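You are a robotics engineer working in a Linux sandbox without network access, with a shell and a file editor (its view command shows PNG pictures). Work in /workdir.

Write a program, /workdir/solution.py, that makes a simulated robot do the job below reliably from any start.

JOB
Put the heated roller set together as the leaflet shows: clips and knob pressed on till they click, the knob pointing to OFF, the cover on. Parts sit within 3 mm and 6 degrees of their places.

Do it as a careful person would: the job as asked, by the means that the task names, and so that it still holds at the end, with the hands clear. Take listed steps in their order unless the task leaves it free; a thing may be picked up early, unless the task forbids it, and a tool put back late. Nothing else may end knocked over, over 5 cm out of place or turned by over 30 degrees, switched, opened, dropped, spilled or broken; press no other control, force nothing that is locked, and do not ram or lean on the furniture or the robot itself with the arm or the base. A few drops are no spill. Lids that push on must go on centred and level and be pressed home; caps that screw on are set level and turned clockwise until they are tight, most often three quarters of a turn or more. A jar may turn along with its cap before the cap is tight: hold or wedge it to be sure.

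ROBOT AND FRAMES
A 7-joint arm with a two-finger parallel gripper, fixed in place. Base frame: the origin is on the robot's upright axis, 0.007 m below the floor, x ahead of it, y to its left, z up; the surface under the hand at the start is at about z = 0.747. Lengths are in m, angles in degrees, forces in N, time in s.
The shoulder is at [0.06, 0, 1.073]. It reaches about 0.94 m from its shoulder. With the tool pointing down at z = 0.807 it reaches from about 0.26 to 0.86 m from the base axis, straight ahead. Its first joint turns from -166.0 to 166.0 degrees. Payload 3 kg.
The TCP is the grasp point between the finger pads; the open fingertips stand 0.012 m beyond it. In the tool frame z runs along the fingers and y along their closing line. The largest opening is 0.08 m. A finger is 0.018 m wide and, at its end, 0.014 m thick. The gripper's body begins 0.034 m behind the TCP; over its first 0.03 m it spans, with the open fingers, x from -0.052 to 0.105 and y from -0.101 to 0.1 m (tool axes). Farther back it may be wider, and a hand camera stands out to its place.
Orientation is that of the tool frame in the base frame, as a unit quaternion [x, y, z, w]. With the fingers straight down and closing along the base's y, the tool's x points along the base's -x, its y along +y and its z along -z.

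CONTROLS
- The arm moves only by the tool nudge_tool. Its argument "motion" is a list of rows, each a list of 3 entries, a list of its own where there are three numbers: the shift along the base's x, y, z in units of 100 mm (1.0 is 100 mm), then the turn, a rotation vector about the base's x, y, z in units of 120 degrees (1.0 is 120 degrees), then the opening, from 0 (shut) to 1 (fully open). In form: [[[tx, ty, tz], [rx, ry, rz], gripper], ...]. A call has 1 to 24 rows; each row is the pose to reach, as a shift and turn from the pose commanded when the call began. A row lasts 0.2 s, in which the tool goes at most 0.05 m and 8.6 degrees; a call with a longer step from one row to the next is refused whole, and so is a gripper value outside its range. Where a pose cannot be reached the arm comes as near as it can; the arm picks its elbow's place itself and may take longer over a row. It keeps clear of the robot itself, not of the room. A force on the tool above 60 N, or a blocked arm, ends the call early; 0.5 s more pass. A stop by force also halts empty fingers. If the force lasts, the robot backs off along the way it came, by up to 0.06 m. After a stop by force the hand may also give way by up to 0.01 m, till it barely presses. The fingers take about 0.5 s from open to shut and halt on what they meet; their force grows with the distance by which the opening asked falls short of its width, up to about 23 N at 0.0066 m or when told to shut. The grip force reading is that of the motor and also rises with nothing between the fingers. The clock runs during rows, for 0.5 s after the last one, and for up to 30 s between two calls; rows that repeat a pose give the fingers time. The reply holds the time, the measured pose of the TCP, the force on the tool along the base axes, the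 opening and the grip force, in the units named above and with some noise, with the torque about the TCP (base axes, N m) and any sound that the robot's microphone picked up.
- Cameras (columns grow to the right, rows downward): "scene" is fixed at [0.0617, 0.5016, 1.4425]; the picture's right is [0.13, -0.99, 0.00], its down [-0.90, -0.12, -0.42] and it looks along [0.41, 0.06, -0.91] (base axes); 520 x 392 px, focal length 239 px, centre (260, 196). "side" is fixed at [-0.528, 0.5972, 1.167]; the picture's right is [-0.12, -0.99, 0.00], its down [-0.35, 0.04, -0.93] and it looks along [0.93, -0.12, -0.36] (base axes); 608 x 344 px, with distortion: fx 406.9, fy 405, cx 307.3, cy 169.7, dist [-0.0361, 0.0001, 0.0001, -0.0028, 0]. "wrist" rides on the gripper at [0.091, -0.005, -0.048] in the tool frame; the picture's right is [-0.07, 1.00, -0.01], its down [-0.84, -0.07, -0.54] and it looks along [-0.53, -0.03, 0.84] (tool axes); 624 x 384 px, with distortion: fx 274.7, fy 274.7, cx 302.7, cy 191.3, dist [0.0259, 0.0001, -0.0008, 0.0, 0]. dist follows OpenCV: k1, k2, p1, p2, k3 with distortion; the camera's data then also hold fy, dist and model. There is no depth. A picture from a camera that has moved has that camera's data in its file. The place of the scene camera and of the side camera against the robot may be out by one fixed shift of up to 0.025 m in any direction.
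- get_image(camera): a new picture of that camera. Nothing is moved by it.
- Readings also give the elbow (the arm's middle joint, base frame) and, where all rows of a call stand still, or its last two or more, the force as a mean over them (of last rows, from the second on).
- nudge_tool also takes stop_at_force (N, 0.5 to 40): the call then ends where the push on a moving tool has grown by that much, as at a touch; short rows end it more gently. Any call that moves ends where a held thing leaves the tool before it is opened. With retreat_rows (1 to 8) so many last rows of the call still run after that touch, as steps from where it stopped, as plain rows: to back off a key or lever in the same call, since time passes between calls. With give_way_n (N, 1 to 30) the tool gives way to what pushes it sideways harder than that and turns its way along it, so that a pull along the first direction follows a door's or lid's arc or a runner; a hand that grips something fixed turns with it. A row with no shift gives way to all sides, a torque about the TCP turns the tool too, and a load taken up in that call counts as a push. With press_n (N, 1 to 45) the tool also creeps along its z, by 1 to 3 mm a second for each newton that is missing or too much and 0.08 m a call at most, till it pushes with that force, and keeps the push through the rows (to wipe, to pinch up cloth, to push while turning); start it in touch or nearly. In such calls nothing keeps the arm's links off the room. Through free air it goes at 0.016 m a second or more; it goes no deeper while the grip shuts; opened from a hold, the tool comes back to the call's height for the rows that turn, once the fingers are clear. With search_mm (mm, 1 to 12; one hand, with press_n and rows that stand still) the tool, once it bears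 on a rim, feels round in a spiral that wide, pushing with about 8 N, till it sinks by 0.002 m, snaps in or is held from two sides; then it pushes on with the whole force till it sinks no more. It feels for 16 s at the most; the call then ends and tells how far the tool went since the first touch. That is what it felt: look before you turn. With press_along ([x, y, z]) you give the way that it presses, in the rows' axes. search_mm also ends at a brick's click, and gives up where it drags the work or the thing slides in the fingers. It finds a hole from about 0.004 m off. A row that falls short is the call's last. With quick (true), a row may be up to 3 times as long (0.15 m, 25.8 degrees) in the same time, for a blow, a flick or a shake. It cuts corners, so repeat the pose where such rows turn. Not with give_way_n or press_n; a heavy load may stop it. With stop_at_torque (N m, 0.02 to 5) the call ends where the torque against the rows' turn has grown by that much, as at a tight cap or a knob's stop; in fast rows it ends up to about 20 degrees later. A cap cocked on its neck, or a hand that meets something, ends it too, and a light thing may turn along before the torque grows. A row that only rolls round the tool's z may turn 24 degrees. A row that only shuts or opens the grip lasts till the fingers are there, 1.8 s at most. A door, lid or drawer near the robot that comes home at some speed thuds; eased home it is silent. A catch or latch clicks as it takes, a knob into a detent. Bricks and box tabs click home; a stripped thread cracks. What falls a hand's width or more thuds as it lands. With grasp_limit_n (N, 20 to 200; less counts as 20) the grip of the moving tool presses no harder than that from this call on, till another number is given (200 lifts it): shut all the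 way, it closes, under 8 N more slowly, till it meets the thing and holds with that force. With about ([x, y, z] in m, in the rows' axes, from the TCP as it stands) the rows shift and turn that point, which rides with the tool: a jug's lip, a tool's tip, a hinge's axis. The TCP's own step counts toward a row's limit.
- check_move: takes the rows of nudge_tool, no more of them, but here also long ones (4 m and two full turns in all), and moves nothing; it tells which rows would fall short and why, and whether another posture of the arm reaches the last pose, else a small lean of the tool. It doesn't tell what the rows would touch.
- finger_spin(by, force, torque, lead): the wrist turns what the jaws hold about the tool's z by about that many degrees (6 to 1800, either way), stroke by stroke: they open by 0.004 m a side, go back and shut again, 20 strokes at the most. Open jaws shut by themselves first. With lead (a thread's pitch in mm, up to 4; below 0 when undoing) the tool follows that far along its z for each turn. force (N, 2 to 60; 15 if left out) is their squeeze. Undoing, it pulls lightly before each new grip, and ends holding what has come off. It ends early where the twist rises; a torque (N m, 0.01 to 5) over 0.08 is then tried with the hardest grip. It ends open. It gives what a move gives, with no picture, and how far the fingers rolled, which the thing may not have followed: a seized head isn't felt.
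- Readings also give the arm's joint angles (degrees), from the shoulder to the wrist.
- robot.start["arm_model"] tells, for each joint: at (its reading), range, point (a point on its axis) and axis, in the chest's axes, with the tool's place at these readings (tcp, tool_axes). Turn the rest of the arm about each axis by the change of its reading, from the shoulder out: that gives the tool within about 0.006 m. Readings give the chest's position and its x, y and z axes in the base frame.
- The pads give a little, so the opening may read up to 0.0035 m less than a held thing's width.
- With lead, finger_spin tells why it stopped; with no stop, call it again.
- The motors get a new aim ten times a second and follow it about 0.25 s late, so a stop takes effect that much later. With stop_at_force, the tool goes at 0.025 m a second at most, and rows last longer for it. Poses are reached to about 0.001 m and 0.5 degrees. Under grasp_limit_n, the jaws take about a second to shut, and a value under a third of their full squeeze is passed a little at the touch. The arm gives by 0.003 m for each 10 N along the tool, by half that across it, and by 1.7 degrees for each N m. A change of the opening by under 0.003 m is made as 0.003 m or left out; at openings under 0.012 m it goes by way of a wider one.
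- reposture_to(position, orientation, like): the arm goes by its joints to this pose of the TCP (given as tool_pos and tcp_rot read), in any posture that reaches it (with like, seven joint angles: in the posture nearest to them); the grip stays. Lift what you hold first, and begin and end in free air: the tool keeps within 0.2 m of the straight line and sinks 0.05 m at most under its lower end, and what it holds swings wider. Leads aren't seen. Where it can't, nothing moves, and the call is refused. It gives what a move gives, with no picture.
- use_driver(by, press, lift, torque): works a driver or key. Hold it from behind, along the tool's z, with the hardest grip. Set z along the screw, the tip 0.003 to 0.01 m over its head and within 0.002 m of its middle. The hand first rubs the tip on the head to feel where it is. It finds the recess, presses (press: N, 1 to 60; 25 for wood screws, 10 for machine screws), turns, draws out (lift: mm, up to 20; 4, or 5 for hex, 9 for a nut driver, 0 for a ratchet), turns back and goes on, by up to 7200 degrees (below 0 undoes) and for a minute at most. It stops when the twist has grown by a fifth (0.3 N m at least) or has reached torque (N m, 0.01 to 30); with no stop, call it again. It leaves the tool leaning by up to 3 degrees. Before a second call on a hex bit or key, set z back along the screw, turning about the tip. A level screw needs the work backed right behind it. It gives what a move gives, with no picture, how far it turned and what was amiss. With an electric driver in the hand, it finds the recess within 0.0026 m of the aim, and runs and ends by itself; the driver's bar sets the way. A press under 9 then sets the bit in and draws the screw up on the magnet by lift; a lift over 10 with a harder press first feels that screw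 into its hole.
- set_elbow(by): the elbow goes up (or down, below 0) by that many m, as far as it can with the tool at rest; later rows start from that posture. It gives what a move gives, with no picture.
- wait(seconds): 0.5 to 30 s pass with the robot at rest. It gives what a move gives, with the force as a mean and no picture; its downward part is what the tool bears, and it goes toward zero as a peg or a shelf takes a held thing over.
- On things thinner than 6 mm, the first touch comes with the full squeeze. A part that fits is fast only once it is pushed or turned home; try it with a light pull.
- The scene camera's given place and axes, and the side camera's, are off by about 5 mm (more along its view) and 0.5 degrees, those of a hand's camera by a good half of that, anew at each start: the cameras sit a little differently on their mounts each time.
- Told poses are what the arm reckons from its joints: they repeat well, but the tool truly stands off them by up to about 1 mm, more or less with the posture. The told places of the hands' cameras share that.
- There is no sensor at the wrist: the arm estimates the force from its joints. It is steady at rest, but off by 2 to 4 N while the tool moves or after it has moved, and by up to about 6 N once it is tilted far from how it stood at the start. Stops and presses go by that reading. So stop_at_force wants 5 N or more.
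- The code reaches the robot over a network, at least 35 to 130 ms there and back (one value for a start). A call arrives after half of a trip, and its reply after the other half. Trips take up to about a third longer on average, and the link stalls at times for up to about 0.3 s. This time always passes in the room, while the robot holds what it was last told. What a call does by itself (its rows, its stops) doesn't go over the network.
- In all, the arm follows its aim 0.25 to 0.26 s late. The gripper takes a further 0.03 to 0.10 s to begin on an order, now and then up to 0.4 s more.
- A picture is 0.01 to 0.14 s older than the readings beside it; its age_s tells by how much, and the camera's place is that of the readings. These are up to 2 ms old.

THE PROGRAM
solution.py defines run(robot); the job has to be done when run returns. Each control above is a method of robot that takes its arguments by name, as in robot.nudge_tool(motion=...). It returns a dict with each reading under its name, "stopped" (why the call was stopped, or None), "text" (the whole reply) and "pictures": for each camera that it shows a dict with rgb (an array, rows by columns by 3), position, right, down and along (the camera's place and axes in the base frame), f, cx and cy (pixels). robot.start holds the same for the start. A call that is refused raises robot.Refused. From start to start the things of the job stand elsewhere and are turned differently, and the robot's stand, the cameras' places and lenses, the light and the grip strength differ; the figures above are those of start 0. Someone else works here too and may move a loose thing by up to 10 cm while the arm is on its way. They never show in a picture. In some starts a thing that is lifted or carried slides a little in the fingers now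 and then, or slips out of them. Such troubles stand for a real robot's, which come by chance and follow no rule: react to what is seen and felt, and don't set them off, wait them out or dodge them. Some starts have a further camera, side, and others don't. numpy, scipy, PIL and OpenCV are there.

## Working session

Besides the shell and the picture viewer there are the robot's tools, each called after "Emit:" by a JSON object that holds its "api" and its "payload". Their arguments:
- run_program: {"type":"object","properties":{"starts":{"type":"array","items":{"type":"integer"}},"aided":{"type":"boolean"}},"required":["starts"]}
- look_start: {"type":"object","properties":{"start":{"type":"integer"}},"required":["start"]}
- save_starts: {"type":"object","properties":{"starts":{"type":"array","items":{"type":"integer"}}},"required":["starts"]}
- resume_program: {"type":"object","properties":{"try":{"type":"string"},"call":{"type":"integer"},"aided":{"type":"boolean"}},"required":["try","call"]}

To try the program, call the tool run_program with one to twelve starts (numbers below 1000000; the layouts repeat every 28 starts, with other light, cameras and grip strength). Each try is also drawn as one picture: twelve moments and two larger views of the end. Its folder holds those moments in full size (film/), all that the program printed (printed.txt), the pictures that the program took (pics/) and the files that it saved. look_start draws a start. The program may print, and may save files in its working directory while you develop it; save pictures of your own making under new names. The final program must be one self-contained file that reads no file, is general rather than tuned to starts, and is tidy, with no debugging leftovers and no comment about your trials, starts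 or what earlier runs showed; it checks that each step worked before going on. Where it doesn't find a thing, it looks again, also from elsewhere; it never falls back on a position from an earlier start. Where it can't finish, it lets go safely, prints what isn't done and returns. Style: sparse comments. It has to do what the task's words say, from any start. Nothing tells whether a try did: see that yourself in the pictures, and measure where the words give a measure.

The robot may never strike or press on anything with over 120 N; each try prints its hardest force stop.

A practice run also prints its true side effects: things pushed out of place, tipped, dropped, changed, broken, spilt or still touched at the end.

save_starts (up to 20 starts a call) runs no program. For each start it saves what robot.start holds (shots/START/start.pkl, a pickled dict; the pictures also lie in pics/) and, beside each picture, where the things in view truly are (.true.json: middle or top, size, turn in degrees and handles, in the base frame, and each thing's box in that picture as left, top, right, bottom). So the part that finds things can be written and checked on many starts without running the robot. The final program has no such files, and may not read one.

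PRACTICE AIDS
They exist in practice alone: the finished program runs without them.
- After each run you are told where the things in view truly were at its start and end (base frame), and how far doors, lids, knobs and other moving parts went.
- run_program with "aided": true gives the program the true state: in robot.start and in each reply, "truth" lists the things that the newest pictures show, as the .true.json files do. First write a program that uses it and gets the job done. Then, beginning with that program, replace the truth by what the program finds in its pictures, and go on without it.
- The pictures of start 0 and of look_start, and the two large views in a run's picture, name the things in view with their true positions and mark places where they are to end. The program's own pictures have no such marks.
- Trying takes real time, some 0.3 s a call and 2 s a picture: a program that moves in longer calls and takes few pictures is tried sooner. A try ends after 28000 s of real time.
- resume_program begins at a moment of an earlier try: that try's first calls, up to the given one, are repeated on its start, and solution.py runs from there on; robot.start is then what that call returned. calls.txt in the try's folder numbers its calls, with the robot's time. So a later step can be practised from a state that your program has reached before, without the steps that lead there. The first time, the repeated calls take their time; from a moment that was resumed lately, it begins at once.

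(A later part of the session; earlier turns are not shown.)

```bash
cd /workdir && sed -n 561,1130p solution.py
```

```text
def squared(body, normal):
    """A body turned as it ends up against a flat face with this normal."""
    inside = normal @ body.R
    if body.shape.is_round:
        inside = inside * ([0, 0, 1] if abs(inside[2]) > 0.7 else [1, 1, 0])
    else:
        inside = inside * (np.abs(inside) == np.abs(inside).max())
    return body.moved(0 * Z, swing(body.R @ unit(inside), normal))


def seeds(view, shape, floor, known, allowed, on_top=False):
    """Rays toward the spots of a shape's colour that no known body explains or hides, the clearest first."""
    found = []
    marks = [(s.colour, shape.high[2], 4 if shape is KNOB else 3) for s in shape.solids if s.colour in ("red", "bore")]
    for colour, level, size in marks + [(shape.colour, shape.spot[2], 10)]:
        height = floor + level
        ahead = view.eye + view.axes[:, 2] * (height - view.eye[2]) / min(view.axes[2, 2], -0.5)
        grid = at_height(ahead, height) + lattice(1.4 * abs(view.eye[2] - height) + 0.05, shape.spot_radius / 9)
        grid = np.float32(grid.reshape(round(len(grid) ** 0.5), -1, 3))
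        uv = view.project(grid)
        hit = trace(known, view.eye, unit(grid.reshape(-1, 3) - view.eye))[2].reshape(grid.shape[:2])
        free = ~np.isin(hit, (colour, shape.colour)) if on_top else np.isin(hit, ("", "clear"))
        seen = sample(view.clear, uv, nearest=True) * cv2.erode(np.uint8(free), np.ones((3, 3)))
        tint, weight = (cv2.GaussianBlur(x, (0, 0), 0.28 * size) for x in (sample(view.tint(colour), uv) * seen, seen))
        tint /= weight + 1e-4
        ring = [np.roll(tint, np.int32(np.round(size * toward(a)[:2])), (0, 1)) for a in range(0, 360, 45)]
        spot = (tint - 0.5 * (np.sort(ring, 0)[-2] + np.sort(ring, 0)[-3])) * seen
        peaks = (spot == cv2.dilate(spot, np.ones((11, 11)))) & (spot > 0.015) & allowed(grid) & (radius(grid) < 0.95)
        found += list(unit(grid[peaks][np.argsort(-spot[peaks])[:5]] + Z * (shape.spot[2] - level) - view.eye))
    return found


def guess(view, shape, ray, floor, scale, known, any_way=False):
    """The resting pose of a shape that best explains what is seen along a ray, after its score."""
    reach = 0.5 * shape.spot_radius
    tried = []
    for R in rest_poses(shape, any_way):
        body = resting(Body(shape, np.zeros(3), R, scale), floor)
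        body = body.moved(view.eye + ray * (body.spot[2] - view.eye[2]) / ray[2] - body.spot)
        tried.append(Template(view, body, known).best(lattice(reach, reach / 7)))
    tried = sorted(tried, key=first, reverse=True)[:3]
    if tried[0][0] < 0.55:
        return tried[0]
    depth = 0.03 if shape is BASE else 0
    return max((home_in(view, b, known, 0.3 * reach, 0 if b.spins else 12, depth) for _, b in tried), key=first)


def crossings(sights, tolerance=0.012):
    """The points where rays from different eyes meet, first those on which most eyes agree."""
    points = []
    for (a, rays_a), (b, rays_b) in itertools.combinations(sights, 2):
        for u, v in itertools.product(rays_a, rays_b):
            s, t = np.linalg.lstsq(np.stack([u, -v], 1), b - a, rcond=None)[0]
            if s > 0.05 and norm(a + s * u - b - t * v) < tolerance:
                points.append((a + s * u + b + t * v) / 2)
    points.sort(key=lambda p: sum(min([tolerance] + [norm(np.cross(p - eye, ray)) for ray in rays])
                                  for eye, rays in sights))
    return [p for k, p in enumerate(points) if all(norm(p - q) > tolerance for q in points[:k])]


def tumble(views, body, others, turns, shifts):
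    """The body turned in all these ways, each time with the shift that suits the views, the best first."""
    tried = []
    for R in turns:
        turned = body.moved(0 * Z, R, body.spot)
        scores = np.mean([Template(view, turned, others).scores(shifts, EYE) for view in views], 0)
        tried.append((scores.max(), turned.moved(shifts[scores.argmax()])))
    return sorted(tried, key=first, reverse=True)


def guess_freely(views, shape, point, scale, known):
    """The tilted pose of a shape near a point that best explains the views, after its score."""
    body = Body(shape, point - shape.spot * scale, EYE, scale)
    tilts, roll_step = ((0, 15, 30), 20) if shape is COVER else (range(0, 181, 30), 180 if shape.is_round else 45)
    turns = [turn(Z * yaw) @ turn(X * tilt) @ turn(Z * roll) for tilt in tilts
             for yaw in range(0, 360, 30 if tilt % 180 else 360) for roll in range(0, 180, roll_step)]
    shifts = np.array(list(itertools.product(spread(0.4, 0.2), repeat=3))) * shape.spot_radius
    tried = tumble(views, body, known, turns, shifts)[:8]
    for angle, shift in ((14, 0.004), (9, 0.003), (5, 0.0015)):
        tried = [tumble(views, b, known, [turn(angle * c) for c in CUBE], shift * CUBE)[0] for _, b in tried]
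    play = [6, 6, 1e-3 if shape.is_round else 6]
    fits = [(score, fit(views, b, known, [0.003] * 3, play, b.R, b.spot)) for score, b in tried]
    score, body = max(((0.2 * score + (evidence(views, b, known) or 0), b) for score, b in fits), key=first)
    flat = Body(shape, body.spot - squared(body, Z).R @ shape.spot * scale, squared(body, Z).R, scale)
    return score, flat if norm(rotvec(flat.R @ body.R.T)) < 6 else body


def settle(views, body, others):
    """Fits a body that rests on a known level."""
    return fit(views, body, others, [0.004, 0.004, 1e-6], [1e-3, 1e-3, 1e-3 if body.spins else 5])


def evidence(views, body, others):
    """The share of a body's edges that is confirmed by the views that show it. None if none does."""
    outlines = [Outline(v, body, others) for v in views]
    shown = [o for o in outlines if len(o.uv) >= max(12, 0.45 * o.whole)]
    return np.average([o.quality() for o in shown], weights=[len(o.uv) for o in shown]) if shown else None


def pointed(view, knob):
    """The knob turned so that its y runs along the red pointer. None if no pointer shows."""
    face = lattice(0.013, 0.00025)
    face = face[norm(face) < 0.0125]
    points = knob.world(face + KNOB.high[2] * Z)
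    seen = view.shows(points)
    if seen.mean() < 0.5:
        return None
    face, rgb = face[seen], sample(view.rgb, view.project(points[seen])) + 1
    red = rgb / np.median(rgb, 0) @ TINTS["red"]
    weight = np.clip(red / (red.max() + 1e-6), 0.25, 0.7) - 0.25
    if red.max() < 0.12 or weight.mean() > 0.12:
        return None
    centre = np.average(face, 0, weight)
    sizes, axes = np.linalg.eigh(np.cov(face.T, aweights=weight))
    if norm(centre) > 0.006 or sizes[2] < 1.3 * sizes[1]:
        return None
    along = axes[:, 2] * np.sign(axes[:, 2] @ centre / 0.002 + weight @ ((face - centre) @ axes[:, 2]) ** 3
                                 / (0.4 * weight.sum() * sizes[2] ** 1.5))
    return Body(KNOB, knob.p, knob.R @ turn(Z * (heading(along) - 90)), knob.scale)


def oriented(view, body):
    """Settles what a round part's outline leaves open. A roller's ends are alike, so the handier one is its top."""
    if body.shape is KNOB and not 45 < body.tilt < 135:
        upright = body if body.tilt < 90 else flipped(body)
        return pointed(view, upright) or flipped(upright)
    if body.shape is KNOB:
        facing = body if body.R[:, 2] @ (view.eye - body.middle) > 0 else flipped(body)
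        return facing if pointed(view, facing) else flipped(facing)
    if body.shape.is_round and body.R[:, 2] @ (3 * Z - toward(azimuth(body.p))) < 0:
        return flipped(body)
    return body


def find_base(view, floor, scale):
    for ray in seeds(view, BASE, floor, [], lambda p: radius(p) > 0.3):
        score, base = guess(view, BASE, ray, floor, scale, [])
        if score > 1.15:
            base = fit([view], base, (), [0.02] * 3, [0.01, 0.01, 3])
            if (evidence([view], base, ()) or 0) > 0.6:
                return base
    return None


class Ground:
    """A map of the open table, and of the leaflet and other clutter that rise behind it."""

    CELL, SPAN = 0.01, 1.25

    def __init__(self, views, base):
        self.height = base.p[2]
        grid = at_height(SHOULDER, self.height) + lattice(self.SPAN, self.CELL)
        self.grid = grid.reshape(round(len(grid) ** 0.5), -1, 3)
        beside = np.abs(base.distance(grid) - 0.035).reshape(self.grid.shape[:2]) < 0.015
        self.bare = np.zeros_like(beside)
        for view in sorted(views, key=lambda v: norm(v.eye - base.p)):
            rough = cv2.blur(np.sqrt(view.tensor[..., 0] + view.tensor[..., 2]), (4, 4))
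            smooth = (rough < 0.004 + 1.4 * np.percentile(rough, 20)) & (view.clear > 0)
            count, labels = cv2.connectedComponents(cv2.erode(np.uint8(smooth), np.ones((3, 3))), connectivity=4)
            labels = sample(np.float32(labels), view.project(self.grid), nearest=True).astype(int)
            votes = np.bincount(labels[self.bare | beside & (radius(self.grid) < radius(base.p))], minlength=count)
            self.bare |= (votes[labels] >= 25) & (labels > 0)
        self.explain([base])

    def explain(self, bodies):
        """Counts the places of these bodies as open table."""
        for body in bodies:
            self.bare |= body.distance(self.grid.reshape(-1, 3)).reshape(self.bare.shape) < 0.02
        disc = cv2.getStructuringElement(cv2.MORPH_ELLIPSE, (17, 17))
        clutter = cv2.dilate(cv2.morphologyEx(np.uint8(~self.bare), cv2.MORPH_OPEN, disc), np.ones((3, 3))) & ~self.bare
        inside, outside = (cv2.distanceTransform(m, cv2.DIST_L2, 5) * self.CELL for m in (clutter, 1 - clutter))
        behind = np.any([self.read(np.float32(self.bare), SHOULDER + k * (self.grid - SHOULDER))
                         for k in (0.6, 0.7, 0.8, 0.9)], 0)
        self.margins, self.rise = outside - inside, np.float32(1.7 * (inside * behind - 0.015))

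    def read(self, layer, points):
        return sample(layer, ((points - SHOULDER)[..., 1::-1] + self.SPAN) / self.CELL)

    def margin(self, points):
        """How far inside the open table these points are."""
        return self.read(self.margins, points)

    def clearance(self, points):
        rise = self.read(self.rise, points)
        return np.min(0.5 * (points[:, 2] - self.height - rise), where=rise > 0, initial=1.0)


class Scene:
    """What is known of the set. Mounted parts are kept in the base's frame, a held one in the tool's.

    What a single view shows of a missing part is only a glimpse. Leads are the places to look for such parts."""

    def __init__(self, base, ground):
        self.base, self.ground = base, ground
        self.loose, self.mounted, self.held = [], [], None
        self.glimpsed, self.leads = [], []

    def on_base(self, body):
        return body.carried(self.base.p, self.base.R)

    def bodies(self, without=None, view=None):
        held = [self.held.carried(*view.tool)] if self.held and view else []
        fixed = [self.base] + [self.on_base(m) for m in self.mounted]
        return [b for b in fixed + self.loose + self.glimpsed + held if b is not without]

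    def missing(self, found=()):
        shapes = [b.shape for b in [*self.loose, *self.mounted, self.held, *found] if b]
        return [shape for shape, count in PARTS.items() if shapes.count(shape) < count]

    def nearest(self, shape, *points):
        """The loose parts of a shape, by their distance from these points."""
        return sorted((b for b in self.loose if b.shape is shape), key=lambda b: norm((b.middle - points)[:, :2]).sum())

    def forget(self, body):
        self.loose.remove(body)
        self.leads.append(body.middle)

    def search(self, views, any_way=True):
        """The missing parts that these views show on the table."""
        ground, found = self.ground, []
        for shape, view in itertools.product(self.missing(), views):
            known = self.bodies(view=view) + [b for score, b in found if score > 2.2]
            rim = -0.005 if any_way and shape is not COVER else -0.015 - shape.high[0]
            for ray in seeds(view, shape, ground.height, known, lambda p: ground.margin(p) > rim):
                score, body = guess(view, shape, ray, ground.height, self.base.scale, known, any_way)
                body = score > 0.75 and oriented(view, settle([view], body, known))
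                if not body or body.tilt > 45 and shape is not CLIP and not any_way:
                    continue
                proof = evidence(views, body, known) or 0
                unusual = 0.25 * (body.tilt > 45 and shape is not CLIP)
                if proof > 0.5 + 0.5 * unusual and score + proof > 1.72 + unusual and self.has_room(body):
                    found.append((score + proof - unusual, body))
        chosen = []
        for score, body in sorted(found, key=first, reverse=True):
            if body.shape in self.missing(chosen) and self.has_room(body, chosen):
                chosen.append(body)
        return chosen

    def search_above(self, views, shape):
        """A part of this shape that the views show on or against other things, or None."""
        ground, known = self.ground, self.bodies()
        sights = [(view.eye, [ray for on_top in (False, True) for ray in seeds(
            view, shape, ground.height + 0.04, known, lambda p: ground.margin(p) > 0, on_top)]) for view in views]
        points = [p for p in crossings(sights) if 0 < p[2] - ground.height < 0.115 + shape.spot[2]
                  and any(b.distance(p[None]) < 0.03 + shape.high[0] for b in known)]
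        for point in points[:5]:
            facing = [view for view in views if view.shows(point)]
            if len(facing) > 1:
                score, body = guess_freely(facing, shape, point, self.base.scale, known)
                if score > 0.9 and self.has_room(body):
                    return oriented(facing[0], body)
        return None

    def has_room(self, body, found=()):
        """Whether a body is outside the table, the base's housing and the other parts."""
        core = body.middle + 0.35 * body.size * CUBE @ body.R.T
        return (core[:, 2].min() > self.ground.height - 0.003
                and BASE.solids[0].distance(self.base.local(core)).min() > -0.003
                and all(b.distance(body.spot[None]) > 0.005 for b in self.bodies(self.base) + list(found)))

    def follow_base(self, view):
        """Checks the base against a view, and measures it anew if the view is near and steep. False if it is gone."""
        others = self.bodies(self.base, view)
        if len(Outline(view, self.base, others).uv) < 120:
            return True
        sight, fits = view.eye - self.base.p, []
        for shift, yaw in ((0, 0), (0.006, 2), (0.015, 5), (0.05, 15), (0.11, 30)):
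            base = home_in(view, self.base, others, shift, yaw)[1] if shift else self.base
            rest = [m.carried(base.p, base.R) for m in self.mounted] + others[len(self.mounted):]
            base = settle([view], base, rest)
            outline = Outline(view, base, rest)
            quality = outline.quality(*base.R.T[:2]) - 0.1 * bool(shift)
            if len(outline.uv) >= 80 and outline.quality() > 0.55 and quality > 0.3:
                fits.append((quality, self.base if sight @ sight > 0.45 * sight[2] and shift < 0.01 else base))
                if quality > 0.52:
                    break
        self.base = max(fits, key=first, default=(0, self.base))[1]
        return bool(fits)

    def follow(self, view, body):
        """A loose body as a view shows it now. None if it is no longer there."""
        others = self.bodies(body, view)
        outline = Outline(view, body, others)
        if (norm(body.middle - view.eye) > 0.42 or len(outline.uv) < 0.7 * outline.whole
                or not view.shows(body.spot)):
            return body
        score, seen = home_in(view, body, others, 0.006, 0 if body.spins else 6)
        seen = settle([view], seen, others)
        quality = Outline(view, seen, others).quality()
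        if quality < (0.68 if score < 0.9 or body.shape is CLIP else 0.4):
            self.leads.append(body.middle)
            return None
        if seen.shape is KNOB and norm(seen.p - view.eye) < 0.25 and len(outline.uv) > 0.95 * outline.whole:
            return oriented(view, seen)
        return seen.shape is KNOB and seen.tilt < 10 and pointed(view, seen) or seen

    def follow_held(self, view, doubt=False):
        """Updates the held part. It is taken to sit as it was gripped unless the view speaks against that."""
        (p, R), others = view.tool, self.bodies()
        body = self.held.carried(p, R)
        slid = home_in(view, body, others, 0.008, 12, frame=R[:, [2, 0, 1]])[1]
        fits = [fit([view], b, others, [0.002, 0.0004, 0.002], [0.1, 3, 0.1], R, p, (reach, 3.0, 2.0))
                for b, reach in ((body, 7.0), (slid, 4.0))]
        before, *quality = (Outline(view, b, others).quality() for b in [body] + fits)
        best = int(quality[1] > quality[0] + 0.08)
        ends = body.shape.high[2] * np.array([0 * Z, Z])
        moved = norm(np.cross(fits[best].world(ends) - body.world(ends), unit(body.world(ends) - view.eye))).max()
        if quality[best] > max(0.6, before + 0.1) and moved > (0.0008 if doubt else 0.0016):
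            self.held = fits[best].within(p, R)

    def seated(self, view, seat):
        """Whether a view shows a part on this seat."""
        goal = self.on_base(seat)
        others = [b for b in self.bodies() if norm(b.p - goal.p) > 0.001]
        score, body = home_in(view, goal, others, 0.002, 0)
        body = settle([view], body, others)
        if seat.shape is KNOB:
            body = pointed(view, body)
        return bool(body and score > 0.7 and norm(body.p - goal.p) < 0.003 and norm(rotvec(body.R @ goal.R.T)) < 6
                    and Outline(view, body, others).quality() > 0.35)


# ---------------------------------------------------------------- the arm

class Pose:
    """A tool pose with a level closing line. A positive pitch points the fingers toward the yaw."""

    def __init__(self, p, yaw, pitch=0.0):
        self.p, self.pitch = np.asarray(p, float), pitch
        self.twist = 45 + wrap(yaw - azimuth(self.p) - 45)
        self.yaw = azimuth(self.p) + self.twist
        self.R = turn(Z * yaw) @ turn(Y * (180 - pitch))

    def shifted(self, shift):
        return Pose(self.p + shift, self.yaw, self.pitch)

    def wrist(self, swivel=0.0):
        outward = np.cross(self.R[:, 2], toward(azimuth(self.p) + swivel + 90))
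        return self.p - 0.207 * self.R[:, 2] - 0.088 * unit(outward)

    @property
    def stretch(self):
        return norm(self.wrist() - SHOULDER)

    @property
    def reachable(self):
        return -105 < self.twist < 195 and self.stretch < 0.714 and radius(self.p) > 0.24


@functools.lru_cache(None)
def hand_points(gap_mm):
    """Points on the undersides and flanks of the hand, in the tool frame."""
    points = []
    for solid in hand_solids(gap_mm * MM):
        step = 0.004 if solid.half.max() < 0.016 else 0.009
        cube = np.array(list(itertools.product(*(np.linspace(-1, 1, int(2 * h / step) + 2) for h in solid.half))))
        points.append(solid.centre + solid.half * cube[(np.abs(cube[:, :2]).max(1) == 1) | (cube[:, 2] == 1)])
    return np.concatenate(points)


def hand_at(pose, gap):
    return pose.p + hand_points(round(gap / MM)) @ pose.R.T


def clearance(pose, gap, bodies, ground):
    """The least distance, up to 0.02 m, from the hand and wrist to the bodies and the clutter."""
    hand = hand_at(pose, gap)
    wrist = np.array([pose.wrist(s) for s in (-40, 0, 40)] + [pose.p - d * pose.R[:, 2] for d in (0.15, 0.2, 0.25)])
    least = min(0.02, ground.clearance(hand), ground.clearance(wrist) - 0.05)
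    for body in bodies:
        outside = np.abs((hand - body.middle) @ body.R) - body.size / 2
        near = hand[outside.max(1) < least]
        if len(near):
            least = min(least, body.distance(near).min())
        if body.top > wrist[:, 2].min() - 0.075:
            least = min(least, body.distance(wrist).min() - 0.055)
    return least


def between(poses, step, angle):
    """The poses after the first, with as many put between them as the step and angle ask for."""
    path = []
    for a, b in zip(poses, poses[1:]):
        count = int(max(norm(b.p - a.p) / step, np.hypot(b.yaw - a.yaw, b.pitch - a.pitch) / angle)) + 1
        for k in np.arange(1, count + 1) / count:
            path.append(Pose(a.p + k * (b.p - a.p), a.yaw + k * (b.yaw - a.yaw), a.pitch + k * (b.pitch - a.pitch)))
    return path


class Arm:
    def __init__(self, robot):
        self.robot, self.mount, self.clicks = robot, np.zeros(6), 0
        self.read(robot.start)
        self.opening = self.gap

    def read(self, reply):
        self.p, self.R = np.array(reply["tool_pos"], float), Rotation.from_quat(reply["tcp_rot"]).as_matrix()
        self.gap, self.stopped = reply["finger_gap"], reply.get("stopped")
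        self.force, self.joints = np.array(reply["force"], float), reply["joint angles"]
        self.clicks += any(word in str(reply.get("heard")) for word in ("snap", "click"))
        yaw = heading(self.R[:, 1]) - 90
        self.pose = Pose(self.p, yaw, np.degrees(np.arctan2(self.R[:, 2] @ toward(yaw), -self.R[2, 2])))

    def row(self, shift, rotation):
        return [(shift * 10).tolist(), (rotation / 120).tolist(), float(np.clip(self.opening / 0.08, 0, 1))]

    def rows(self, poses):
        rows, rotation = [], np.zeros(3)
        for pose in poses:
            short = rotvec(pose.R @ self.R.T)
            rotation = min((short + k * unit(short) for k in (0, -360, 360)), key=lambda r: norm(r - rotation))
            rows.append(self.row(pose.p - self.p, rotation))
        return rows

    def can_reach(self, poses):
        path = between([self.pose] + poses, 1.0, 100)
        try:
            return "fall short" not in self.robot.check_move(motion=self.rows(path[:24]))["text"]
        except self.robot.Refused:
            return False

    def move(self, *goals, step=0.04, **options):
        """Goes through the goals and tells whether the last one was reached."""
        path = between([self.pose, *goals], step, 7.5)
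        for k in range(0, len(path), 22):
            piece = path[k:k + 22]
            self.read(self.robot.nudge_tool(motion=self.rows(piece), **options))
            if self.stopped or norm(self.p - piece[-1].p) > 0.006:
                return False
        return True

    def nudge(self, *shifts, **options):
        """Shifts the commanded pose, which differs from the measured one while the tool presses."""
        self.read(self.robot.nudge_tool(motion=[self.row(shift, 0 * Z) for shift in shifts], **options))

    def reposture(self):
        """Brings the elbow upright again with the tool in place."""
        like = [float(azimuth(self.p)), -10, 0, 135, 0, 55, 0]
        with contextlib.suppress(self.robot.Refused):
            self.read(self.robot.reposture_to(position=self.p.tolist(), like=like,
                                              orientation=Rotation.from_matrix(self.R).as_quat().tolist()))

    def grip(self, opening):
        self.opening = opening
        for _ in range(3):
            before = self.gap
            self.nudge(0 * Z, 0 * Z)
            if abs(self.gap - opening) < 0.002 or opening == 0 and self.gap < before - 0.002:
                break

    def press(self, limit):
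        """Pushes down ever harder, giving way sideways, until something clicks or the force reaches the limit."""
        clicks, sunk = self.clicks, np.zeros(3)
        while self.clicks == clicks and self.force[2] < limit and sunk[2] > -0.04:
            shift = at_height(np.clip(0.00015 * self.force, -0.001, 0.001),
                              -np.clip(0.0004 * (limit - self.force[2]), 0.001, 0.004))
            self.nudge(shift)
            if self.stopped:
                return
            sunk += shift
        self.nudge(-sunk / 2, -sunk)

    def view(self):
        view = View(self.robot.get_image(camera="wrist")["pictures"]["wrist"], (self.p, self.R), self.gap)
        view.remount(self.mount)
        return view

    def scene_view(self):
        return View(self.robot.get_image(camera="scene")["pictures"]["scene"])


# ---------------------------------------------------------------- planning

CRUISE = 0.118
INNER_RADIUS = 0.68
EDGE_MARGIN = 0.11
GRIP_DEPTH = {CLIP: -4.0, KNOB: -3.0, COVER: 3.0}
UPENDED_DEPTH = {CLIP: 15.0}
LYING_GRIP = {CLIP: 18.0, KNOB: 13.0}
TIPPING_PITCH = -55.0
LEANS = [8, -8, 15, -15, 22, -22]
FAR_LEANS = [28, 34, 41, 46, -28, -34, -41]


def lowest(pose, gap, held=None):
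    return min(hand_at(pose, gap)[:, 2].min(), held.carried(pose.p, pose.R).bottom if held else 9.0)


def at_level(pose, z):
    return Pose(at_height(pose.p, z), pose.yaw, pose.pitch)


def ranked(options):
    return sorted((o for o in options if o[0] < np.inf), key=first)


def gripped(body, p, R):
    """A body in the frame of the tool whose pads have squared and centred it."""
    held = squared(body.within(p, R), Y)
    return held.moved(-Y * held.middle)


def level_pitch(held):
    """The pitch nearest to straight down at which a held body would rest flat."""
    across = abs(held.R[1, 2]) > 0.7
    x, _, z = held.R[:, 0 if across else 2]
    return 0.0 if across and held.shape.is_round else (np.degrees(np.arctan2(x, z)) + 43) % 90 - 43


def grips(body):
    """Points to grip a body at, each with the tool's yaw, the width between the pads and the grip's skew."""
    shape, axis = body.shape, body.R[:, 2]
    if abs(axis[2]) < 0.7:
        point = body.world(Z * LYING_GRIP.get(shape, 45.0) * MM)
        ways = [(point, heading(axis) + a) for a in (0, 180)] + [(body.middle, heading(axis) + a) for a in (90, 270)]
    else:
        depth = GRIP_DEPTH.get(shape, 6.0) if axis[2] > 0 else UPENDED_DEPTH.get(shape, 0.0)
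        point = body.middle + np.sign(axis[2]) * axis * (body.size[2] / 2 - depth * MM)
        step = 15 if shape.is_round else 90 if shape is COVER else 180
        ways = [(point, heading(body.R[:, 0]) + a) for a in range(0, 360, step)]
    if shape is COVER:
        handle = 2 * shape.solids[0].half * body.scale
        return [(p, yaw + skew, handle[1 - k % 2], abs(skew))
                for k, (p, yaw) in enumerate(ways) for skew in ((0, 13, -13) if k % 2 else (0, 25, -25))]
    return [(p, yaw + skew, 2 * body.extent(toward(yaw + 90)), abs(skew))
            for p, yaw in ways for skew in ((0,) if body.spins else (0, 15, -15, 30, -30, 45))]


def bringing(held, goal, spin):
    """The tool pose that stands a held body upright at a goal, turned by `spin` against it."""
    pitch = np.degrees(np.arctan2(-held.R[0, 2], -held.R[2, 2]))
    yaw = heading(goal.R[:, 0]) + spin - heading(Pose(goal.p, 0, pitch).R @ held.R[:, 0])
    return Pose(goal.p - Pose(goal.p, yaw, pitch).R @ held.p, yaw, pitch)


Pick = collections.namedtuple("Pick", "cost pose opening width skew")


class Planner:
    """Chooses poses that are in reach and clear of everything. Options are tuples that begin with a cost."""

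    def __init__(self, scene):
        self.scene, self.failed, self.used, self.bumps = scene, [], [], 0

    def cost(self, pose, gap, bodies):
        if not pose.reachable:
            return np.inf
        room = min(clearance(pose.shifted(Z * up), gap, bodies, self.scene.ground) for up in (0, 0.03)) / MM
        strain = max(0, (pose.stretch - 0.69) / 0.005, (0.38 - pose.stretch) / 0.03)
        return np.inf if room < 1 else 25 / room + abs(pose.twist - 20) / 70 + abs(pose.pitch) / 6 + strain

    def picks(self, body, far=False, others=None, higher=0.0):
        """The ways to take a body. The tool may lean to reach farther or to pass what stands beside it."""
        bodies, options = (self.scene.bodies(body) if others is None else others) + [body], []
        for point, yaw, width, skew in grips(body):
            outward = np.cos(np.radians(yaw - azimuth(point)))
            leans = [0] + [26, 30] * bool(body.tilt > 45)
            if body.shape is KNOB or not body.spins or abs(outward) > 0.8 and (far or radius(point) > 0.75):
                leans += LEANS + [lean for lean in FAR_LEANS if lean * outward > 0 and radius(point) > 0.78]
            for pitch in leans:
                pose = Pose(point - 0.00012 * pitch * toward(yaw) * (abs(body.tilt - 90) > 45), yaw, pitch)
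                pose = pose.shifted(Z * max(higher, body.bottom + 0.002 - lowest(pose, width)))
                if pose.p[2] > min(body.top + 0.006, point[2] + 0.014 + higher):
                    continue
                if skew and min(clearance(pose, gap, bodies[:-1], self.scene.ground) for gap in (0.01, width / 2)) < 0:
                    continue
                tried = sum(norm(q.p - pose.p) < 0.01 and abs(q.yaw - pose.yaw) < 25 for q in self.failed)
                for spare in (0.016, 0.009, 0.005):
                    opening = min(0.08, width + spare + 0.0003 * skew)
```

```bash
cd /workdir && sed -n 1131,1695p solution.py
```

```text
                    cost = self.cost(pose, opening, bodies)
                    options.append(Pick(cost + 3 * tried + skew / 3, pose, opening, width, skew))
                    if cost < 7 + abs(pitch) / 6:
                        break
        wedged = body.tilt > 5 and body.top > self.scene.ground.height + 0.045 and higher < 0.012
        return ranked(options) or (self.picks(body, far, others, higher + 0.005) if wedged else [])

    def seatings(self, held, width, goal, others, chosen=None):
        """Options of cost, pose and spin that put a held body on its seat. A spin once chosen is favoured."""
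        spins = range(0, 360, 360 if held.shape is KNOB else 15 if held.shape.is_round else 180)
        return ranked((self.cost(pose, width + 0.004, others) - 10 * (spin == chosen), pose, spin)
                      for spin in spins for pose in [bringing(held, goal, spin)] if abs(pose.pitch) < 25)

    def pressings(self, goal, yaw):
        """Options of cost and pose in which the shut fingertips touch the top of a seated part."""
        others, options = [b for b in self.scene.bodies() if norm(b.p - goal.p) > 0.001], []
        for spin, pitch in itertools.product(range(0, 360, 15 if goal.shape.is_round else 180), [0] + LEANS):
            pose = Pose(at_height(goal.p, goal.top), heading(goal.R[:, 0]) + spin, pitch)
            pose = pose.shifted(pose.R @ [-0.007 * np.sign(pitch), 0, -0.012])
            options.append((self.cost(pose, 0, others) + abs(pose.yaw - yaw) / 40, pose))
        return ranked(options)

    def lowered(self, pose, held, width):
        bottom = min(held.carried(pose.p, pose.R).bottom, lowest(pose, width) - 0.002)
        return pose.shifted(Z * (self.scene.ground.height - bottom))

    def is_free(self, pose, held, width):
        down, others = held.carried(pose.p, pose.R), self.scene.bodies()
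        room = min(b.distance(at_height(down.middle, down.bottom)[None])[0] for b in others) - norm(down.size[:2]) / 2
        return room > 0 and self.cost(pose, width + 0.014, others) < np.inf

    def spots(self, body, goal, others):
        """Free places on the table, in easy reach and on the way to the goal, the best first."""
        ground = self.scene.ground
        points = ground.grid[::3, ::3].reshape(-1, 3)
        points = points[(np.abs(radius(points) - 0.56) < 0.19) & (ground.margin(points) > 0.04)]
        if body.shape is not goal.shape:
            points = points[norm((points - body.p)[:, :2]) > 0.1]
        size = norm(body.size[:2]) / 2
        edge = ground.margin(points) - size
        room = np.min([b.distance(points) for b in others], 0) - size
        cost = (0.3 / np.clip(room, 0.01, 0.13) + 0.3 / np.clip(edge, 0.01, 0.1) + 5 * norm(points - body.p)
                + 3 * norm(points - goal.p) + 3 * (self.scene.base.distance((points + body.p) / 2) < 0.01)
                + 25 * np.maximum(np.abs(radius(points) - 0.5) - 0.07, 0))
        order = np.argsort(cost)
        return points[order[(room[order] > 0.01) & (edge[order] > -0.01)]]

    def handiness(self, body, goal, others):
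        """The cost of leaving a body like this: a lying one must be fit to be tipped up, the knob turned right."""
        axis = body.R[:, 2]
        if abs(axis[2]) > 0.7:
            return 5 * (1 - body.R[:, 0] @ goal.R[:, 0]) * (body.shape is KNOB)
        if axis @ toward(azimuth(body.p)) > -0.5:
            return np.inf
        return self.cost(Pose(body.middle + Z * 0.005, heading(-axis), 22), 0.05, others) - 5

    def rests(self, body, held, width, pitch, goal, others):
        """Options of cost and pose that set a held body down on the table with the tool at this pitch."""
        options = []
        for rank, spot in enumerate(self.spots(body, goal, others)[:80]):
            used = sum(norm((p - spot)[:2]) < 0.05 for p in self.used) * (pitch != TIPPING_PITCH)
            for twist in (0, -20, 20) if pitch == TIPPING_PITCH else range(-90, 181, 30):
                pose = self.lowered(Pose(spot, azimuth(spot) + twist, pitch), held, width)
                cost = self.handiness(held.carried(pose.p, pose.R), goal, others) + 0.3 * rank + 3 * used
                if cost < np.inf:
                    options.append((cost + self.cost(pose, width + 0.016, others), pose))
            if sum(o[0] < 8 + abs(pitch) / 6 for o in options) >= 6:
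                break
        return ranked(options)

    def transfers(self, body, goal):
        """Yields a pick, a put and the put's pitch, which is None for a put on the goal.

        The goal comes first, then tipping a lying part up, then just moving it to an easier place."""
        picks, others = self.picks(body, radius(goal.p) > 0.75), self.scene.bodies(body)
        direct = [o for o in picks if body.shape is goal.shape and body.tilt < 10 and not o.skew
                  and o.cost < picks[0].cost + 8]
        if body.shape in ROLLERS.values():
            direct = {o.pose.pitch: o for o in reversed(direct)}.values()
        pairs = [(o.cost + cost, o, put) for o in direct
                 for cost, put, _ in self.seatings(body.within(o.pose.p, o.pose.R), o.width, goal, others)[:1]]
        for _, pick, put in ranked(pairs)[:10]:
            yield pick, put, None
        tipping = [o for o in picks if body.tilt > 45 and o.pose.pitch >= 20 and not o.skew
                   and o.cost < picks[0].cost + 12 and o.pose.stretch > 0.31 - 0.0008 * min(0, o.pose.twist)
                   and (body.tilt > 135 or body.R[:, 2] @ toward(o.pose.yaw) < -0.7)]
        for k, pick in enumerate(tipping[:4] + picks[:10]):
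            held = gripped(body, pick.pose.p, pick.pose.R)
            pitch = TIPPING_PITCH if k < len(tipping[:4]) else level_pitch(held)
            for _, put in self.rests(body, held, pick.width, pitch, goal, others)[:2]:
                yield pick, put, pitch

    def in_reach(self, goal):
        """Whether a part can be held on its seat without leaning far."""
        return radius(goal.p) < 0.76 or any(abs(o.pose.pitch) < 20 and not o.skew and o.cost < 17
                                            for o in self.picks(goal))

    def blockers(self, body):
        """The loose neighbours that keep the hand from a body, or else the base if it does."""
        scene = self.scene
        others = scene.bodies(body)
        gaps = ranked((b.distance(body.middle[None])[0], b) for b in scene.loose if b is not body)
        near = [b for gap, b in gaps if gap < 0.15]
        for group in [[b] for b in near] + [near]:
            if self.picks(body, others=[b for b in others if b not in group]):
                return group
        return [scene.base] if body.bottom < scene.ground.height + 0.01 and self.picks(body, others=[]) else []

    def draws(self):
        """Shifts that bring the base nearer, each after its cost and before the loose parts in its way."""
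        scene, options = self.scene, []
        for angle in spread(40, 10):
            shift = -0.044 * toward(azimuth(scene.base.p) + angle)
            base = scene.base.moved(shift)
            blocking = [b for b in scene.loose if base.distance(b.middle + CUBE * b.size / 2 @ b.R.T).min() < 0.004]
            if scene.ground.margin(base.p) > 0.08:
                options.append((len(blocking) + abs(angle) / 50, shift, blocking))
        return ranked(options)

    def above(self, pose, held=None):
        """The pose raised until the hand and its load pass over everything."""
        level = max([self.scene.ground.height + CRUISE] + [b.top + 0.018 for b in self.scene.bodies()])
        return pose.shifted(Z * max(0, level + 0.03 * self.bumps - lowest(pose, 0.04, held)))

    def inward(self, pose, held):
        """The pose drawn in to easy reach. A load stays well over the table."""
        ground = self.scene.ground
        places = ground.grid[(radius(ground.grid) < INNER_RADIUS) & (ground.margins > EDGE_MARGIN)]
        if held and len(places):
            return pose.shifted(at_height(places[np.argmin(norm(places - pose.p))] - pose.p, 0))
        return pose.shifted(toward(azimuth(pose.p)) * min(0, INNER_RADIUS - radius(pose.p)))

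    def route(self, start, goal, held=None):
        """Up, over and along to above the goal. Long ways and turns keep away from the back of the table."""
        ends = [self.above(start, held), self.above(goal, held)]
        if norm(ends[1].p[:2] - ends[0].p[:2]) < 0.12 and abs(goal.yaw - start.yaw) < 30:
            return ends
        a, b = (self.inward(q, held) for q in ends)
        middle = (a.p + b.p) / 2
        middle += toward(azimuth(middle)) * max(0, 0.38 - radius(middle))
        middle = Pose(middle, (a.yaw + b.yaw) / 2, np.median([a.pitch, 0, b.pitch]))
        return [ends[0], a, self.above(middle, held), b, ends[1]]


# ---------------------------------------------------------------- the job

STEPS = ([(ROLLERS[colour], [(x, y, DECK_TOP) for c, x, y in POSTS if c == colour])
          for colour in ("pink", "blue", "yellow")]
         + [(CLIP, [(x, y, BODY_TOP) for x, y in BAYS]), (KNOB, [(*SHAFT, COLLAR_TOP)]), (COVER, [(0, 26, BODY_TOP)])])
ENTRY = {CLIP: RAIL_TOP, KNOB: SHAFT_TOP, COVER: DECK_TOP + 62}
ROUGH_TABLE_HEIGHT, ROUGH_SCALE = 0.74, 0.97


class Unfinished(Exception):
    """The job cannot go on."""


class Setback(Exception):
    """A transfer failed and has to be planned anew."""


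def overview(base, offset=0.0):
    """Poses on a near and a far arc from which the wrist camera sees the whole table."""
    return [Pose(SHOULDER + r * toward(angle), angle + 3 * offset, -10)
            for r, angles in ((0.38, (-36, 0, 36)), (0.6, (42, 22, 2, -18, -36)))
            for angle in azimuth(base.p) + offset + np.array(angles)]


def around(point, floor):
    """Poses from which the wrist camera sees a place from several sides."""
    centre = at_height(SHOULDER + np.clip(radius(point), 0.36, INNER_RADIUS) * toward(azimuth(point)), floor + 0.2)
    return [Pose(centre, azimuth(point) + twist, -10) for twist in (0, -80, 80, 165)]


class Job:
    def __init__(self, robot):
        self.robot, self.arm = robot, Arm(robot)
        self.scene = self.planner = None
        self.width, self.doubt = 0.0, False
        self.to_do = {shape.name: len(places) for shape, places in STEPS}

    def first_sight(self):
        arm = self.arm
        facing = azimuth(arm.p)
        for turned in (None, 0, 25, -25, 50, -50):
            if turned is not None:
                arm.move(Pose(SHOULDER + 0.4 * toward(facing + turned), facing + turned, -5))
            for picture in (arm.view, arm.scene_view):
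                base = find_base(picture(), ROUGH_TABLE_HEIGHT, ROUGH_SCALE)
                if base:
                    return base
        raise Unfinished("the base was not found")

    def view_from(self, pose):
        self.arm.move(pose)
        return self.arm.view()

    def survey(self):
        """Finds the base, calibrates the wrist camera on it and finds the loose parts."""
        arm = self.arm
        for _ in range(3):
            arm.opening = 0.08
            base = self.first_sight()
            views = [self.view_from(pose) for pose in overview(base)]
            high = sorted(views, key=lambda v: -len(Outline(v, base).uv))[:4]
            base = find_base(high[0], ROUGH_TABLE_HEIGHT, ROUGH_SCALE) or base
            base, arm.mount, quality = calibrate(high, base)
            if quality < 0.5:
                continue
            facing, close = azimuth(base.p), []
            centre = base.p + Z * 0.155 - toward(facing) * max(0, radius(base.p) - 0.66)
            for yaw, pitch, back in ((150, -15, 0), (75, 0, 0.04), (-75, -15, 0), (0, -25, 0), (0, 15, 0.08)):
                close.append(self.view_from(Pose(centre - back * toward(facing + yaw), facing + yaw, pitch)))
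            base, arm.mount, quality = calibrate(close + high[:3], base)
            if quality > 0.5:
                break
            arm.move(Pose(SHOULDER + 0.5 * toward(facing), facing))
        else:
            raise Unfinished("the base could not be measured")
        for view in views:
            view.remount(arm.mount)
        self.scene = Scene(base, Ground(views, base))
        self.planner = Planner(self.scene)
        for any_way in (False, True):
            self.scene.loose += self.scene.search(views, any_way)
            self.scene.ground.explain(self.scene.loose)

    def move(self, *goals, **options):
        """Moves the arm and makes sure that a held part is still in the fingers."""
        arm, scene = self.arm, self.scene
        arrived = arm.move(*goals, **options)
        if scene.held and arm.stopped:
            arm.nudge(0 * Z)
        if scene.held and arm.gap < min(0.008, self.width - 0.006):
            scene.held = None
            scene.leads.append(arm.p)
            raise Setback("a part slipped out of the fingers")
        return arrived

    def travel(self, goal):
        """Goes to above a pose, with the fingers wide open if they are empty. After a bump it keeps higher."""
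        arm, planner, held = self.arm, self.planner, self.scene.held
        for _ in range(3):
            clear = planner.above(arm.pose, held)
            if clear.p[2] < arm.p[2] + 0.005 or self.move(clear, step=0.02):
                if not held:
                    arm.opening = 0.08
                if self.move(*planner.route(arm.pose, goal, held)[1:], step=0.028 if held else 0.045):
                    return
            planner.bumps += bool(arm.stopped)
            if planner.bumps > 3:
                raise Unfinished("the arm keeps bumping into something")
        raise Setback("the arm did not get through")

    def retreat(self):
        facing = azimuth(self.arm.p)
        self.travel(Pose(SHOULDER + 0.45 * toward(facing), facing))

    def look(self):
        """Takes a picture and brings the scene up to date with it."""
        scene, view = self.scene, self.arm.view()
        scene.glimpsed = []
        if scene.held and scene.held.shape is not COVER:
            scene.follow_held(view, self.doubt)
        if not scene.follow_base(view):
            back = self.arm.pose
            self.relocate_base()
            self.travel(back)
        scene.loose = [seen for seen in (scene.follow(view, body) for body in scene.loose) if seen]
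        scene.glimpsed = scene.search([view])
        scene.leads += [body.middle for body in scene.glimpsed]
        return view

    def relocate_base(self):
        scene = self.scene
        for pose in sorted(overview(scene.base), key=lambda q: norm(q.p - scene.base.p)):
            self.travel(pose)
            view = self.arm.view()
            base = find_base(view, scene.ground.height, scene.base.scale)
            if base:
                ray = unit(base.p - view.eye)
                scene.base = base.moved(ray * (scene.ground.height - base.p[2]) / ray[2])
            if scene.follow_base(view) and evidence([view], scene.base, ()):
                return
        raise Unfinished("the base was lost from sight")

    def look_from(self, pose):
        self.travel(pose)
        return self.look()

    def examine(self, place):
        """Looks for the missing parts around a place, from several sides."""
        scene = self.scene
        views = [self.look_from(pose) for pose in around(place, scene.ground.height + 0.1 * (COVER in scene.missing()))]
        scene.glimpsed = []
        scene.loose += [body for body in scene.search(views) if norm((body.middle - place)[:2]) < 0.15]
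        for shape in scene.missing():
            scene.loose += filter(None, [scene.search_above(views, shape)])

    def find_missing(self):
        """Follows the leads, then scans the whole table and looks on the base and the cover."""
        scene, examined, views = self.scene, [], []
        poses = overview(scene.base, 9) + overview(scene.base, -9)
        hosts = [body.p for body in scene.bodies() if body.shape in (BASE, COVER)]
        while scene.missing() and (scene.leads or poses or hosts):
            if poses and not scene.leads:
                views.append(self.look_from(poses.pop(0)))
                continue
            place = (scene.leads or hosts).pop()
            if all(norm((place - p)[:2]) > 0.05 for p in examined):
                examined.append(place)
                self.examine(place)
        scene.glimpsed, scene.leads = [], []
        scene.loose += scene.search(views)

    def plan(self, bodies, goal):
        """The first of these bodies that can be taken, with its pick and the pitch to set it down at."""
        route = self.planner.route
        for body in bodies:
            for pick, put, pitch in self.planner.transfers(body, goal):
                held = body.within(pick.pose.p, pick.pose.R)
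                way = route(self.arm.pose, pick.pose) + [pick.pose] + route(pick.pose, put, held) + [put]
                if self.arm.can_reach(way):
                    return body, pick, pitch
        self.scene.forget(bodies[0])
        raise Setback("there is no safe way to take it")

    def grasp(self, body, pick):
        """Comes down on a body and shuts the fingers on it."""
        arm, scene, pose = self.arm, self.scene, pick.pose
        if clearance(pose, pick.opening, scene.bodies(body), scene.ground) < 0.0005:
            raise Setback("something is in the way")
        arm.opening, self.width = pick.opening, pick.width
        if self.move(pose.shifted(Z * 0.035), step=0.02) and self.move(pose, step=0.005, stop_at_force=8):
            arm.grip(0)
            least = min(pick.width, 2 * gripped(body, arm.p, arm.R).extent(Y))
            if least - 0.005 < arm.gap < pick.width + 0.003 + 0.0004 * pick.skew:
                return
            arm.grip(pick.opening)
        self.planner.failed.append(pose)
        if body in scene.loose:
            scene.forget(body)
        raise Setback("the part could not be gripped")

    def pick_up(self, body, pick):
        arm, scene, pose = self.arm, self.scene, pick.pose
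        self.look_from(pose)
        seen = next(iter(scene.nearest(body.shape, body.middle)), None)
        alike = not seen or all(b.spins and (b.shape is not KNOB or b.tilt > 90) for b in (body, seen))
        turned = 0 * Z if alike else rotvec(seen.R @ body.R.T)
        if not seen or norm(seen.middle - body.middle) > 0.006 or norm(turned) > 10:
            raise Setback("the part is not where it was")
        pose = Pose(seen.middle + turn(turned) @ (pose.p - body.middle), pose.yaw + turned[2], pose.pitch)
        self.grasp(seen, pick._replace(pose=pose))
        scene.loose.remove(seen)
        scene.held = gripped(seen, arm.p, arm.R)

    def release(self, spare):
        arm, scene = self.arm, self.scene
        body, scene.held = scene.held.carried(arm.p, arm.R), None
        arm.grip(max(self.width, arm.gap) + spare)
        return body

    def set_down(self, pitch, goal):
        """Puts the held part on a free place of the table."""
        arm, scene, planner = self.arm, self.scene, self.planner
        for _ in range(3):
            held = scene.held
            options = planner.rests(held.carried(arm.p, arm.R), held, self.width, pitch, goal, scene.bodies())
            pose = next((q for _, q in options[:12] if arm.can_reach(planner.route(arm.pose, q, held) + [q])), None)
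            if not pose:
                pitch = 0.0
                continue
            self.look_from(pose)
            if planner.is_free(pose, scene.held, self.width):
                break
        else:
            raise Unfinished("there is no free place on the table")
        pose = planner.lowered(pose, scene.held, self.width)
        planner.used.append(pose.p)
        if self.move(pose.shifted(Z * 0.02), step=0.02):
            self.move(pose, step=0.004, stop_at_force=8)
        scene.loose.append(resting(squared(self.release(0.014), Z), scene.ground.height))

    def insert(self, seat):
        """Lowers the held part onto its seat and lets go. False if it would not go on."""
        arm, scene = self.arm, self.scene
        lead = ENTRY.get(seat.shape, POST_TOP) * MM * seat.scale - seat.p[2]
        spin, misses = None, 0
        for _ in range(12):
            options = self.planner.seatings(scene.held, self.width, scene.on_base(seat), scene.bodies(), spin)
            if not options or misses > 3:
                return False
            _, pose, spin = options[0]
            hover = pose.shifted(Z * (lead + 0.008))
            if norm((hover.p - arm.p)[:2]) > 0.015 or abs(hover.yaw - arm.pose.yaw) > 10:
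                self.travel(hover)
            elif norm(hover.p - arm.p) > 0.003:
                self.move(at_level(hover, arm.p[2]), hover, step=0.02)
            else:
                self.move(hover)
                if self.lower(pose, lead, seat.shape):
                    self.release(0.004)
                    scene.mounted.append(seat)
                    return True
                misses, self.doubt = misses + 1, True
                self.move(at_level(arm.pose, hover.p[2]), step=0.01)
            self.look()
        return False

    def lower(self, pose, lead, shape):
        """Lowers the held part to a pose and tells whether it went on far enough to be let go."""
        arm = self.arm
        enough = {CLIP: 0.006, KNOB: 0.0045, COVER: 0.011}.get(shape, 0.02)
        for _ in range(3):
            before = arm.p[2]
            self.move(pose.shifted(Z * -0.0005), step=0.004, stop_at_force=12)
            left = arm.p[2] - pose.p[2]
            if left < 0.003 or before - arm.p[2] < 0.002 or left > lead - 0.003:
                break
            pose = at_level(arm.pose, pose.p[2])
        if left > 0.0045 and self.doubt:
            arm.nudge(0 * Z, 0 * Z, press_n=8, search_mm=4)
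            left = arm.p[2] - pose.p[2]
        return left < enough

    def touch(self, seat):
        """Sets the shut fingertips on a part on its seat. One that stands too high counts as loose again."""
        arm, scene = self.arm, self.scene
        goal = scene.on_base(seat)
        options = self.planner.pressings(goal, arm.pose.yaw)
        pose = next((q for _, q in options[:10] if arm.can_reach([self.planner.above(q), q.shifted(Z * -0.02)])), None)
        if not pose:
            raise Setback("there is no safe way to press it")
        self.travel(pose)
        arm.grip(0)
        if self.move(pose.shifted(Z * 0.02), step=0.02):
            self.move(pose.shifted(Z * -0.002), step=0.003, stop_at_force=8)
        excess = arm.p[2] - pose.p[2]
        if excess > (0.003 if seat.shape is COVER else 0.006):
            scene.mounted.remove(seat)
            scene.loose.append(goal.moved(Z * excess))
            self.doubt = True
            raise Setback("it stands too high")

    def confirm(self, seat):
        """Looks at a seat, if need be from several sides. A part that is not seen there counts as missing."""
        scene = self.scene
        for pose in [self.arm.pose] + around(scene.on_base(seat).p, scene.ground.height):
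            if scene.seated(self.look_from(pose), seat):
                return
        scene.mounted.remove(seat)
        scene.leads.append(scene.on_base(seat).p)
        raise Setback("the part is not on its seat")

    def transfer(self, bodies, seat):
        """Brings one of these bodies onto the seat, or else to a better place on the table."""
        body, pick, pitch = self.plan(bodies, self.scene.on_base(seat))
        self.pick_up(body, pick)
        if pitch is not None:
            self.set_down(pitch, self.scene.on_base(seat))
        elif not self.insert(seat):
            raise Setback("the part would not go on")

    def draw_base(self, seat):
        """Slides the base a little nearer by its middle post, or first takes a part out of its way."""
        arm, scene, planner = self.arm, self.scene, self.planner
        for _, shift, blocking in planner.draws()[:1]:
            if blocking:
                return self.transfer(blocking, seat)
            middle = Body(POST, np.array([0, -2, DECK_TOP]) * MM * scene.base.scale, EYE, scene.base.scale)
            middle = next((m for m in scene.mounted if norm(m.p - middle.p) < 0.001), middle)
            handle = scene.on_base(middle)
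            for pick in planner.picks(handle)[:1]:
                self.look_from(pick.pose)
                if norm(scene.on_base(middle).p - handle.p) < 0.003:
                    self.grasp(handle, pick)
                    start = arm.p
                    self.move(pick.pose.shifted(shift), step=0.004, stop_at_force=30)
                    scene.base = scene.base.moved(at_height(arm.p - start, 0))
                    arm.grip(pick.opening)
                    self.look_from(arm.pose)
                return
        raise Unfinished("the base is out of reach")

    def fetch(self, seat):
        """Takes the next step toward filling a seat. If no such part can be taken, its neighbours make room."""
        scene = self.scene
        if abs(self.arm.joints[2]) > 55:
            self.retreat()
            self.arm.reposture()
        if scene.leads or not scene.nearest(seat.shape, self.arm.p):
            self.find_missing()
        goal = scene.on_base(seat)
        parts = scene.nearest(seat.shape, self.arm.p, goal.p)
        if not parts:
            raise Unfinished(f"no {seat.shape.name} was found")
        if not self.planner.in_reach(goal):
            return self.draw_base(seat)
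        if not any(self.planner.picks(part) for part in parts):
            parts = self.planner.blockers(parts[0]) or parts
        return self.draw_base(seat) if scene.base in parts else self.transfer(parts, seat)

    def mount(self, seat):
        """Fills a seat, checks it and presses a clip or the knob until it clicks."""
        arm, scene, planner = self.arm, self.scene, self.planner
        clicks, troubles = arm.clicks, ["it was moved too often"]
        planner.used, planner.bumps, self.doubt = [], 0, False
        for _ in range(20):
            try:
                if scene.held:
                    self.set_down(level_pitch(scene.held), scene.on_base(seat))
                if seat not in scene.mounted:
                    clicks = arm.clicks
                    self.fetch(seat)
                if seat in scene.mounted:
                    self.confirm(seat)
                    if seat.shape in ROLLERS.values() or arm.clicks > clicks:
                        return
                    self.touch(seat)
                    if seat.shape is COVER:
                        return
                    arm.press(54)
                    troubles.append("it did not click")
            except (Setback, self.robot.Refused) as setback:
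                troubles.append(str(setback))
                print(f"Setback with the {seat.shape.name}: {setback}.")
            if troubles.count(troubles[-1]) > 7:
                break
        raise Unfinished(f"the {seat.shape.name} could not be put on: {troubles[-1]}")

    def assemble(self):
        self.survey()
        base = self.scene.base
        for shape, places in STEPS:
            seats = [Body(shape, np.array(place) * MM * base.scale, EYE, base.scale) for place in places]
            for seat in sorted(seats, key=lambda s: -radius(self.scene.on_base(s).p)):
                self.mount(seat)
                self.to_do[shape.name] -= 1

    def withdraw(self):
        """Puts down whatever is still held, on a free place or else right below, and takes the hand clear."""
        scene, troubles = self.scene, (Setback, Unfinished, self.robot.Refused)
        if not scene:
            return
        with contextlib.suppress(*troubles):
            if scene.held:
                self.set_down(level_pitch(scene.held), scene.base)
        with contextlib.suppress(*troubles):
            if scene.held:
                self.move(self.planner.lowered(self.arm.pose, scene.held, self.width), step=0.004, stop_at_force=8)
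                self.release(0.006)
        with contextlib.suppress(*troubles):
            self.retreat()


def run(robot):
    job = Job(robot)
    try:
        job.assemble()
        print("The roller set is put together.")
    except (Unfinished, robot.Refused) as trouble:
        left = ", ".join(f"{count} x {name}" for name, count in job.to_do.items() if count)
        print(f"Stopped because {trouble}. Not put on: {left}.")
    job.withdraw()
```

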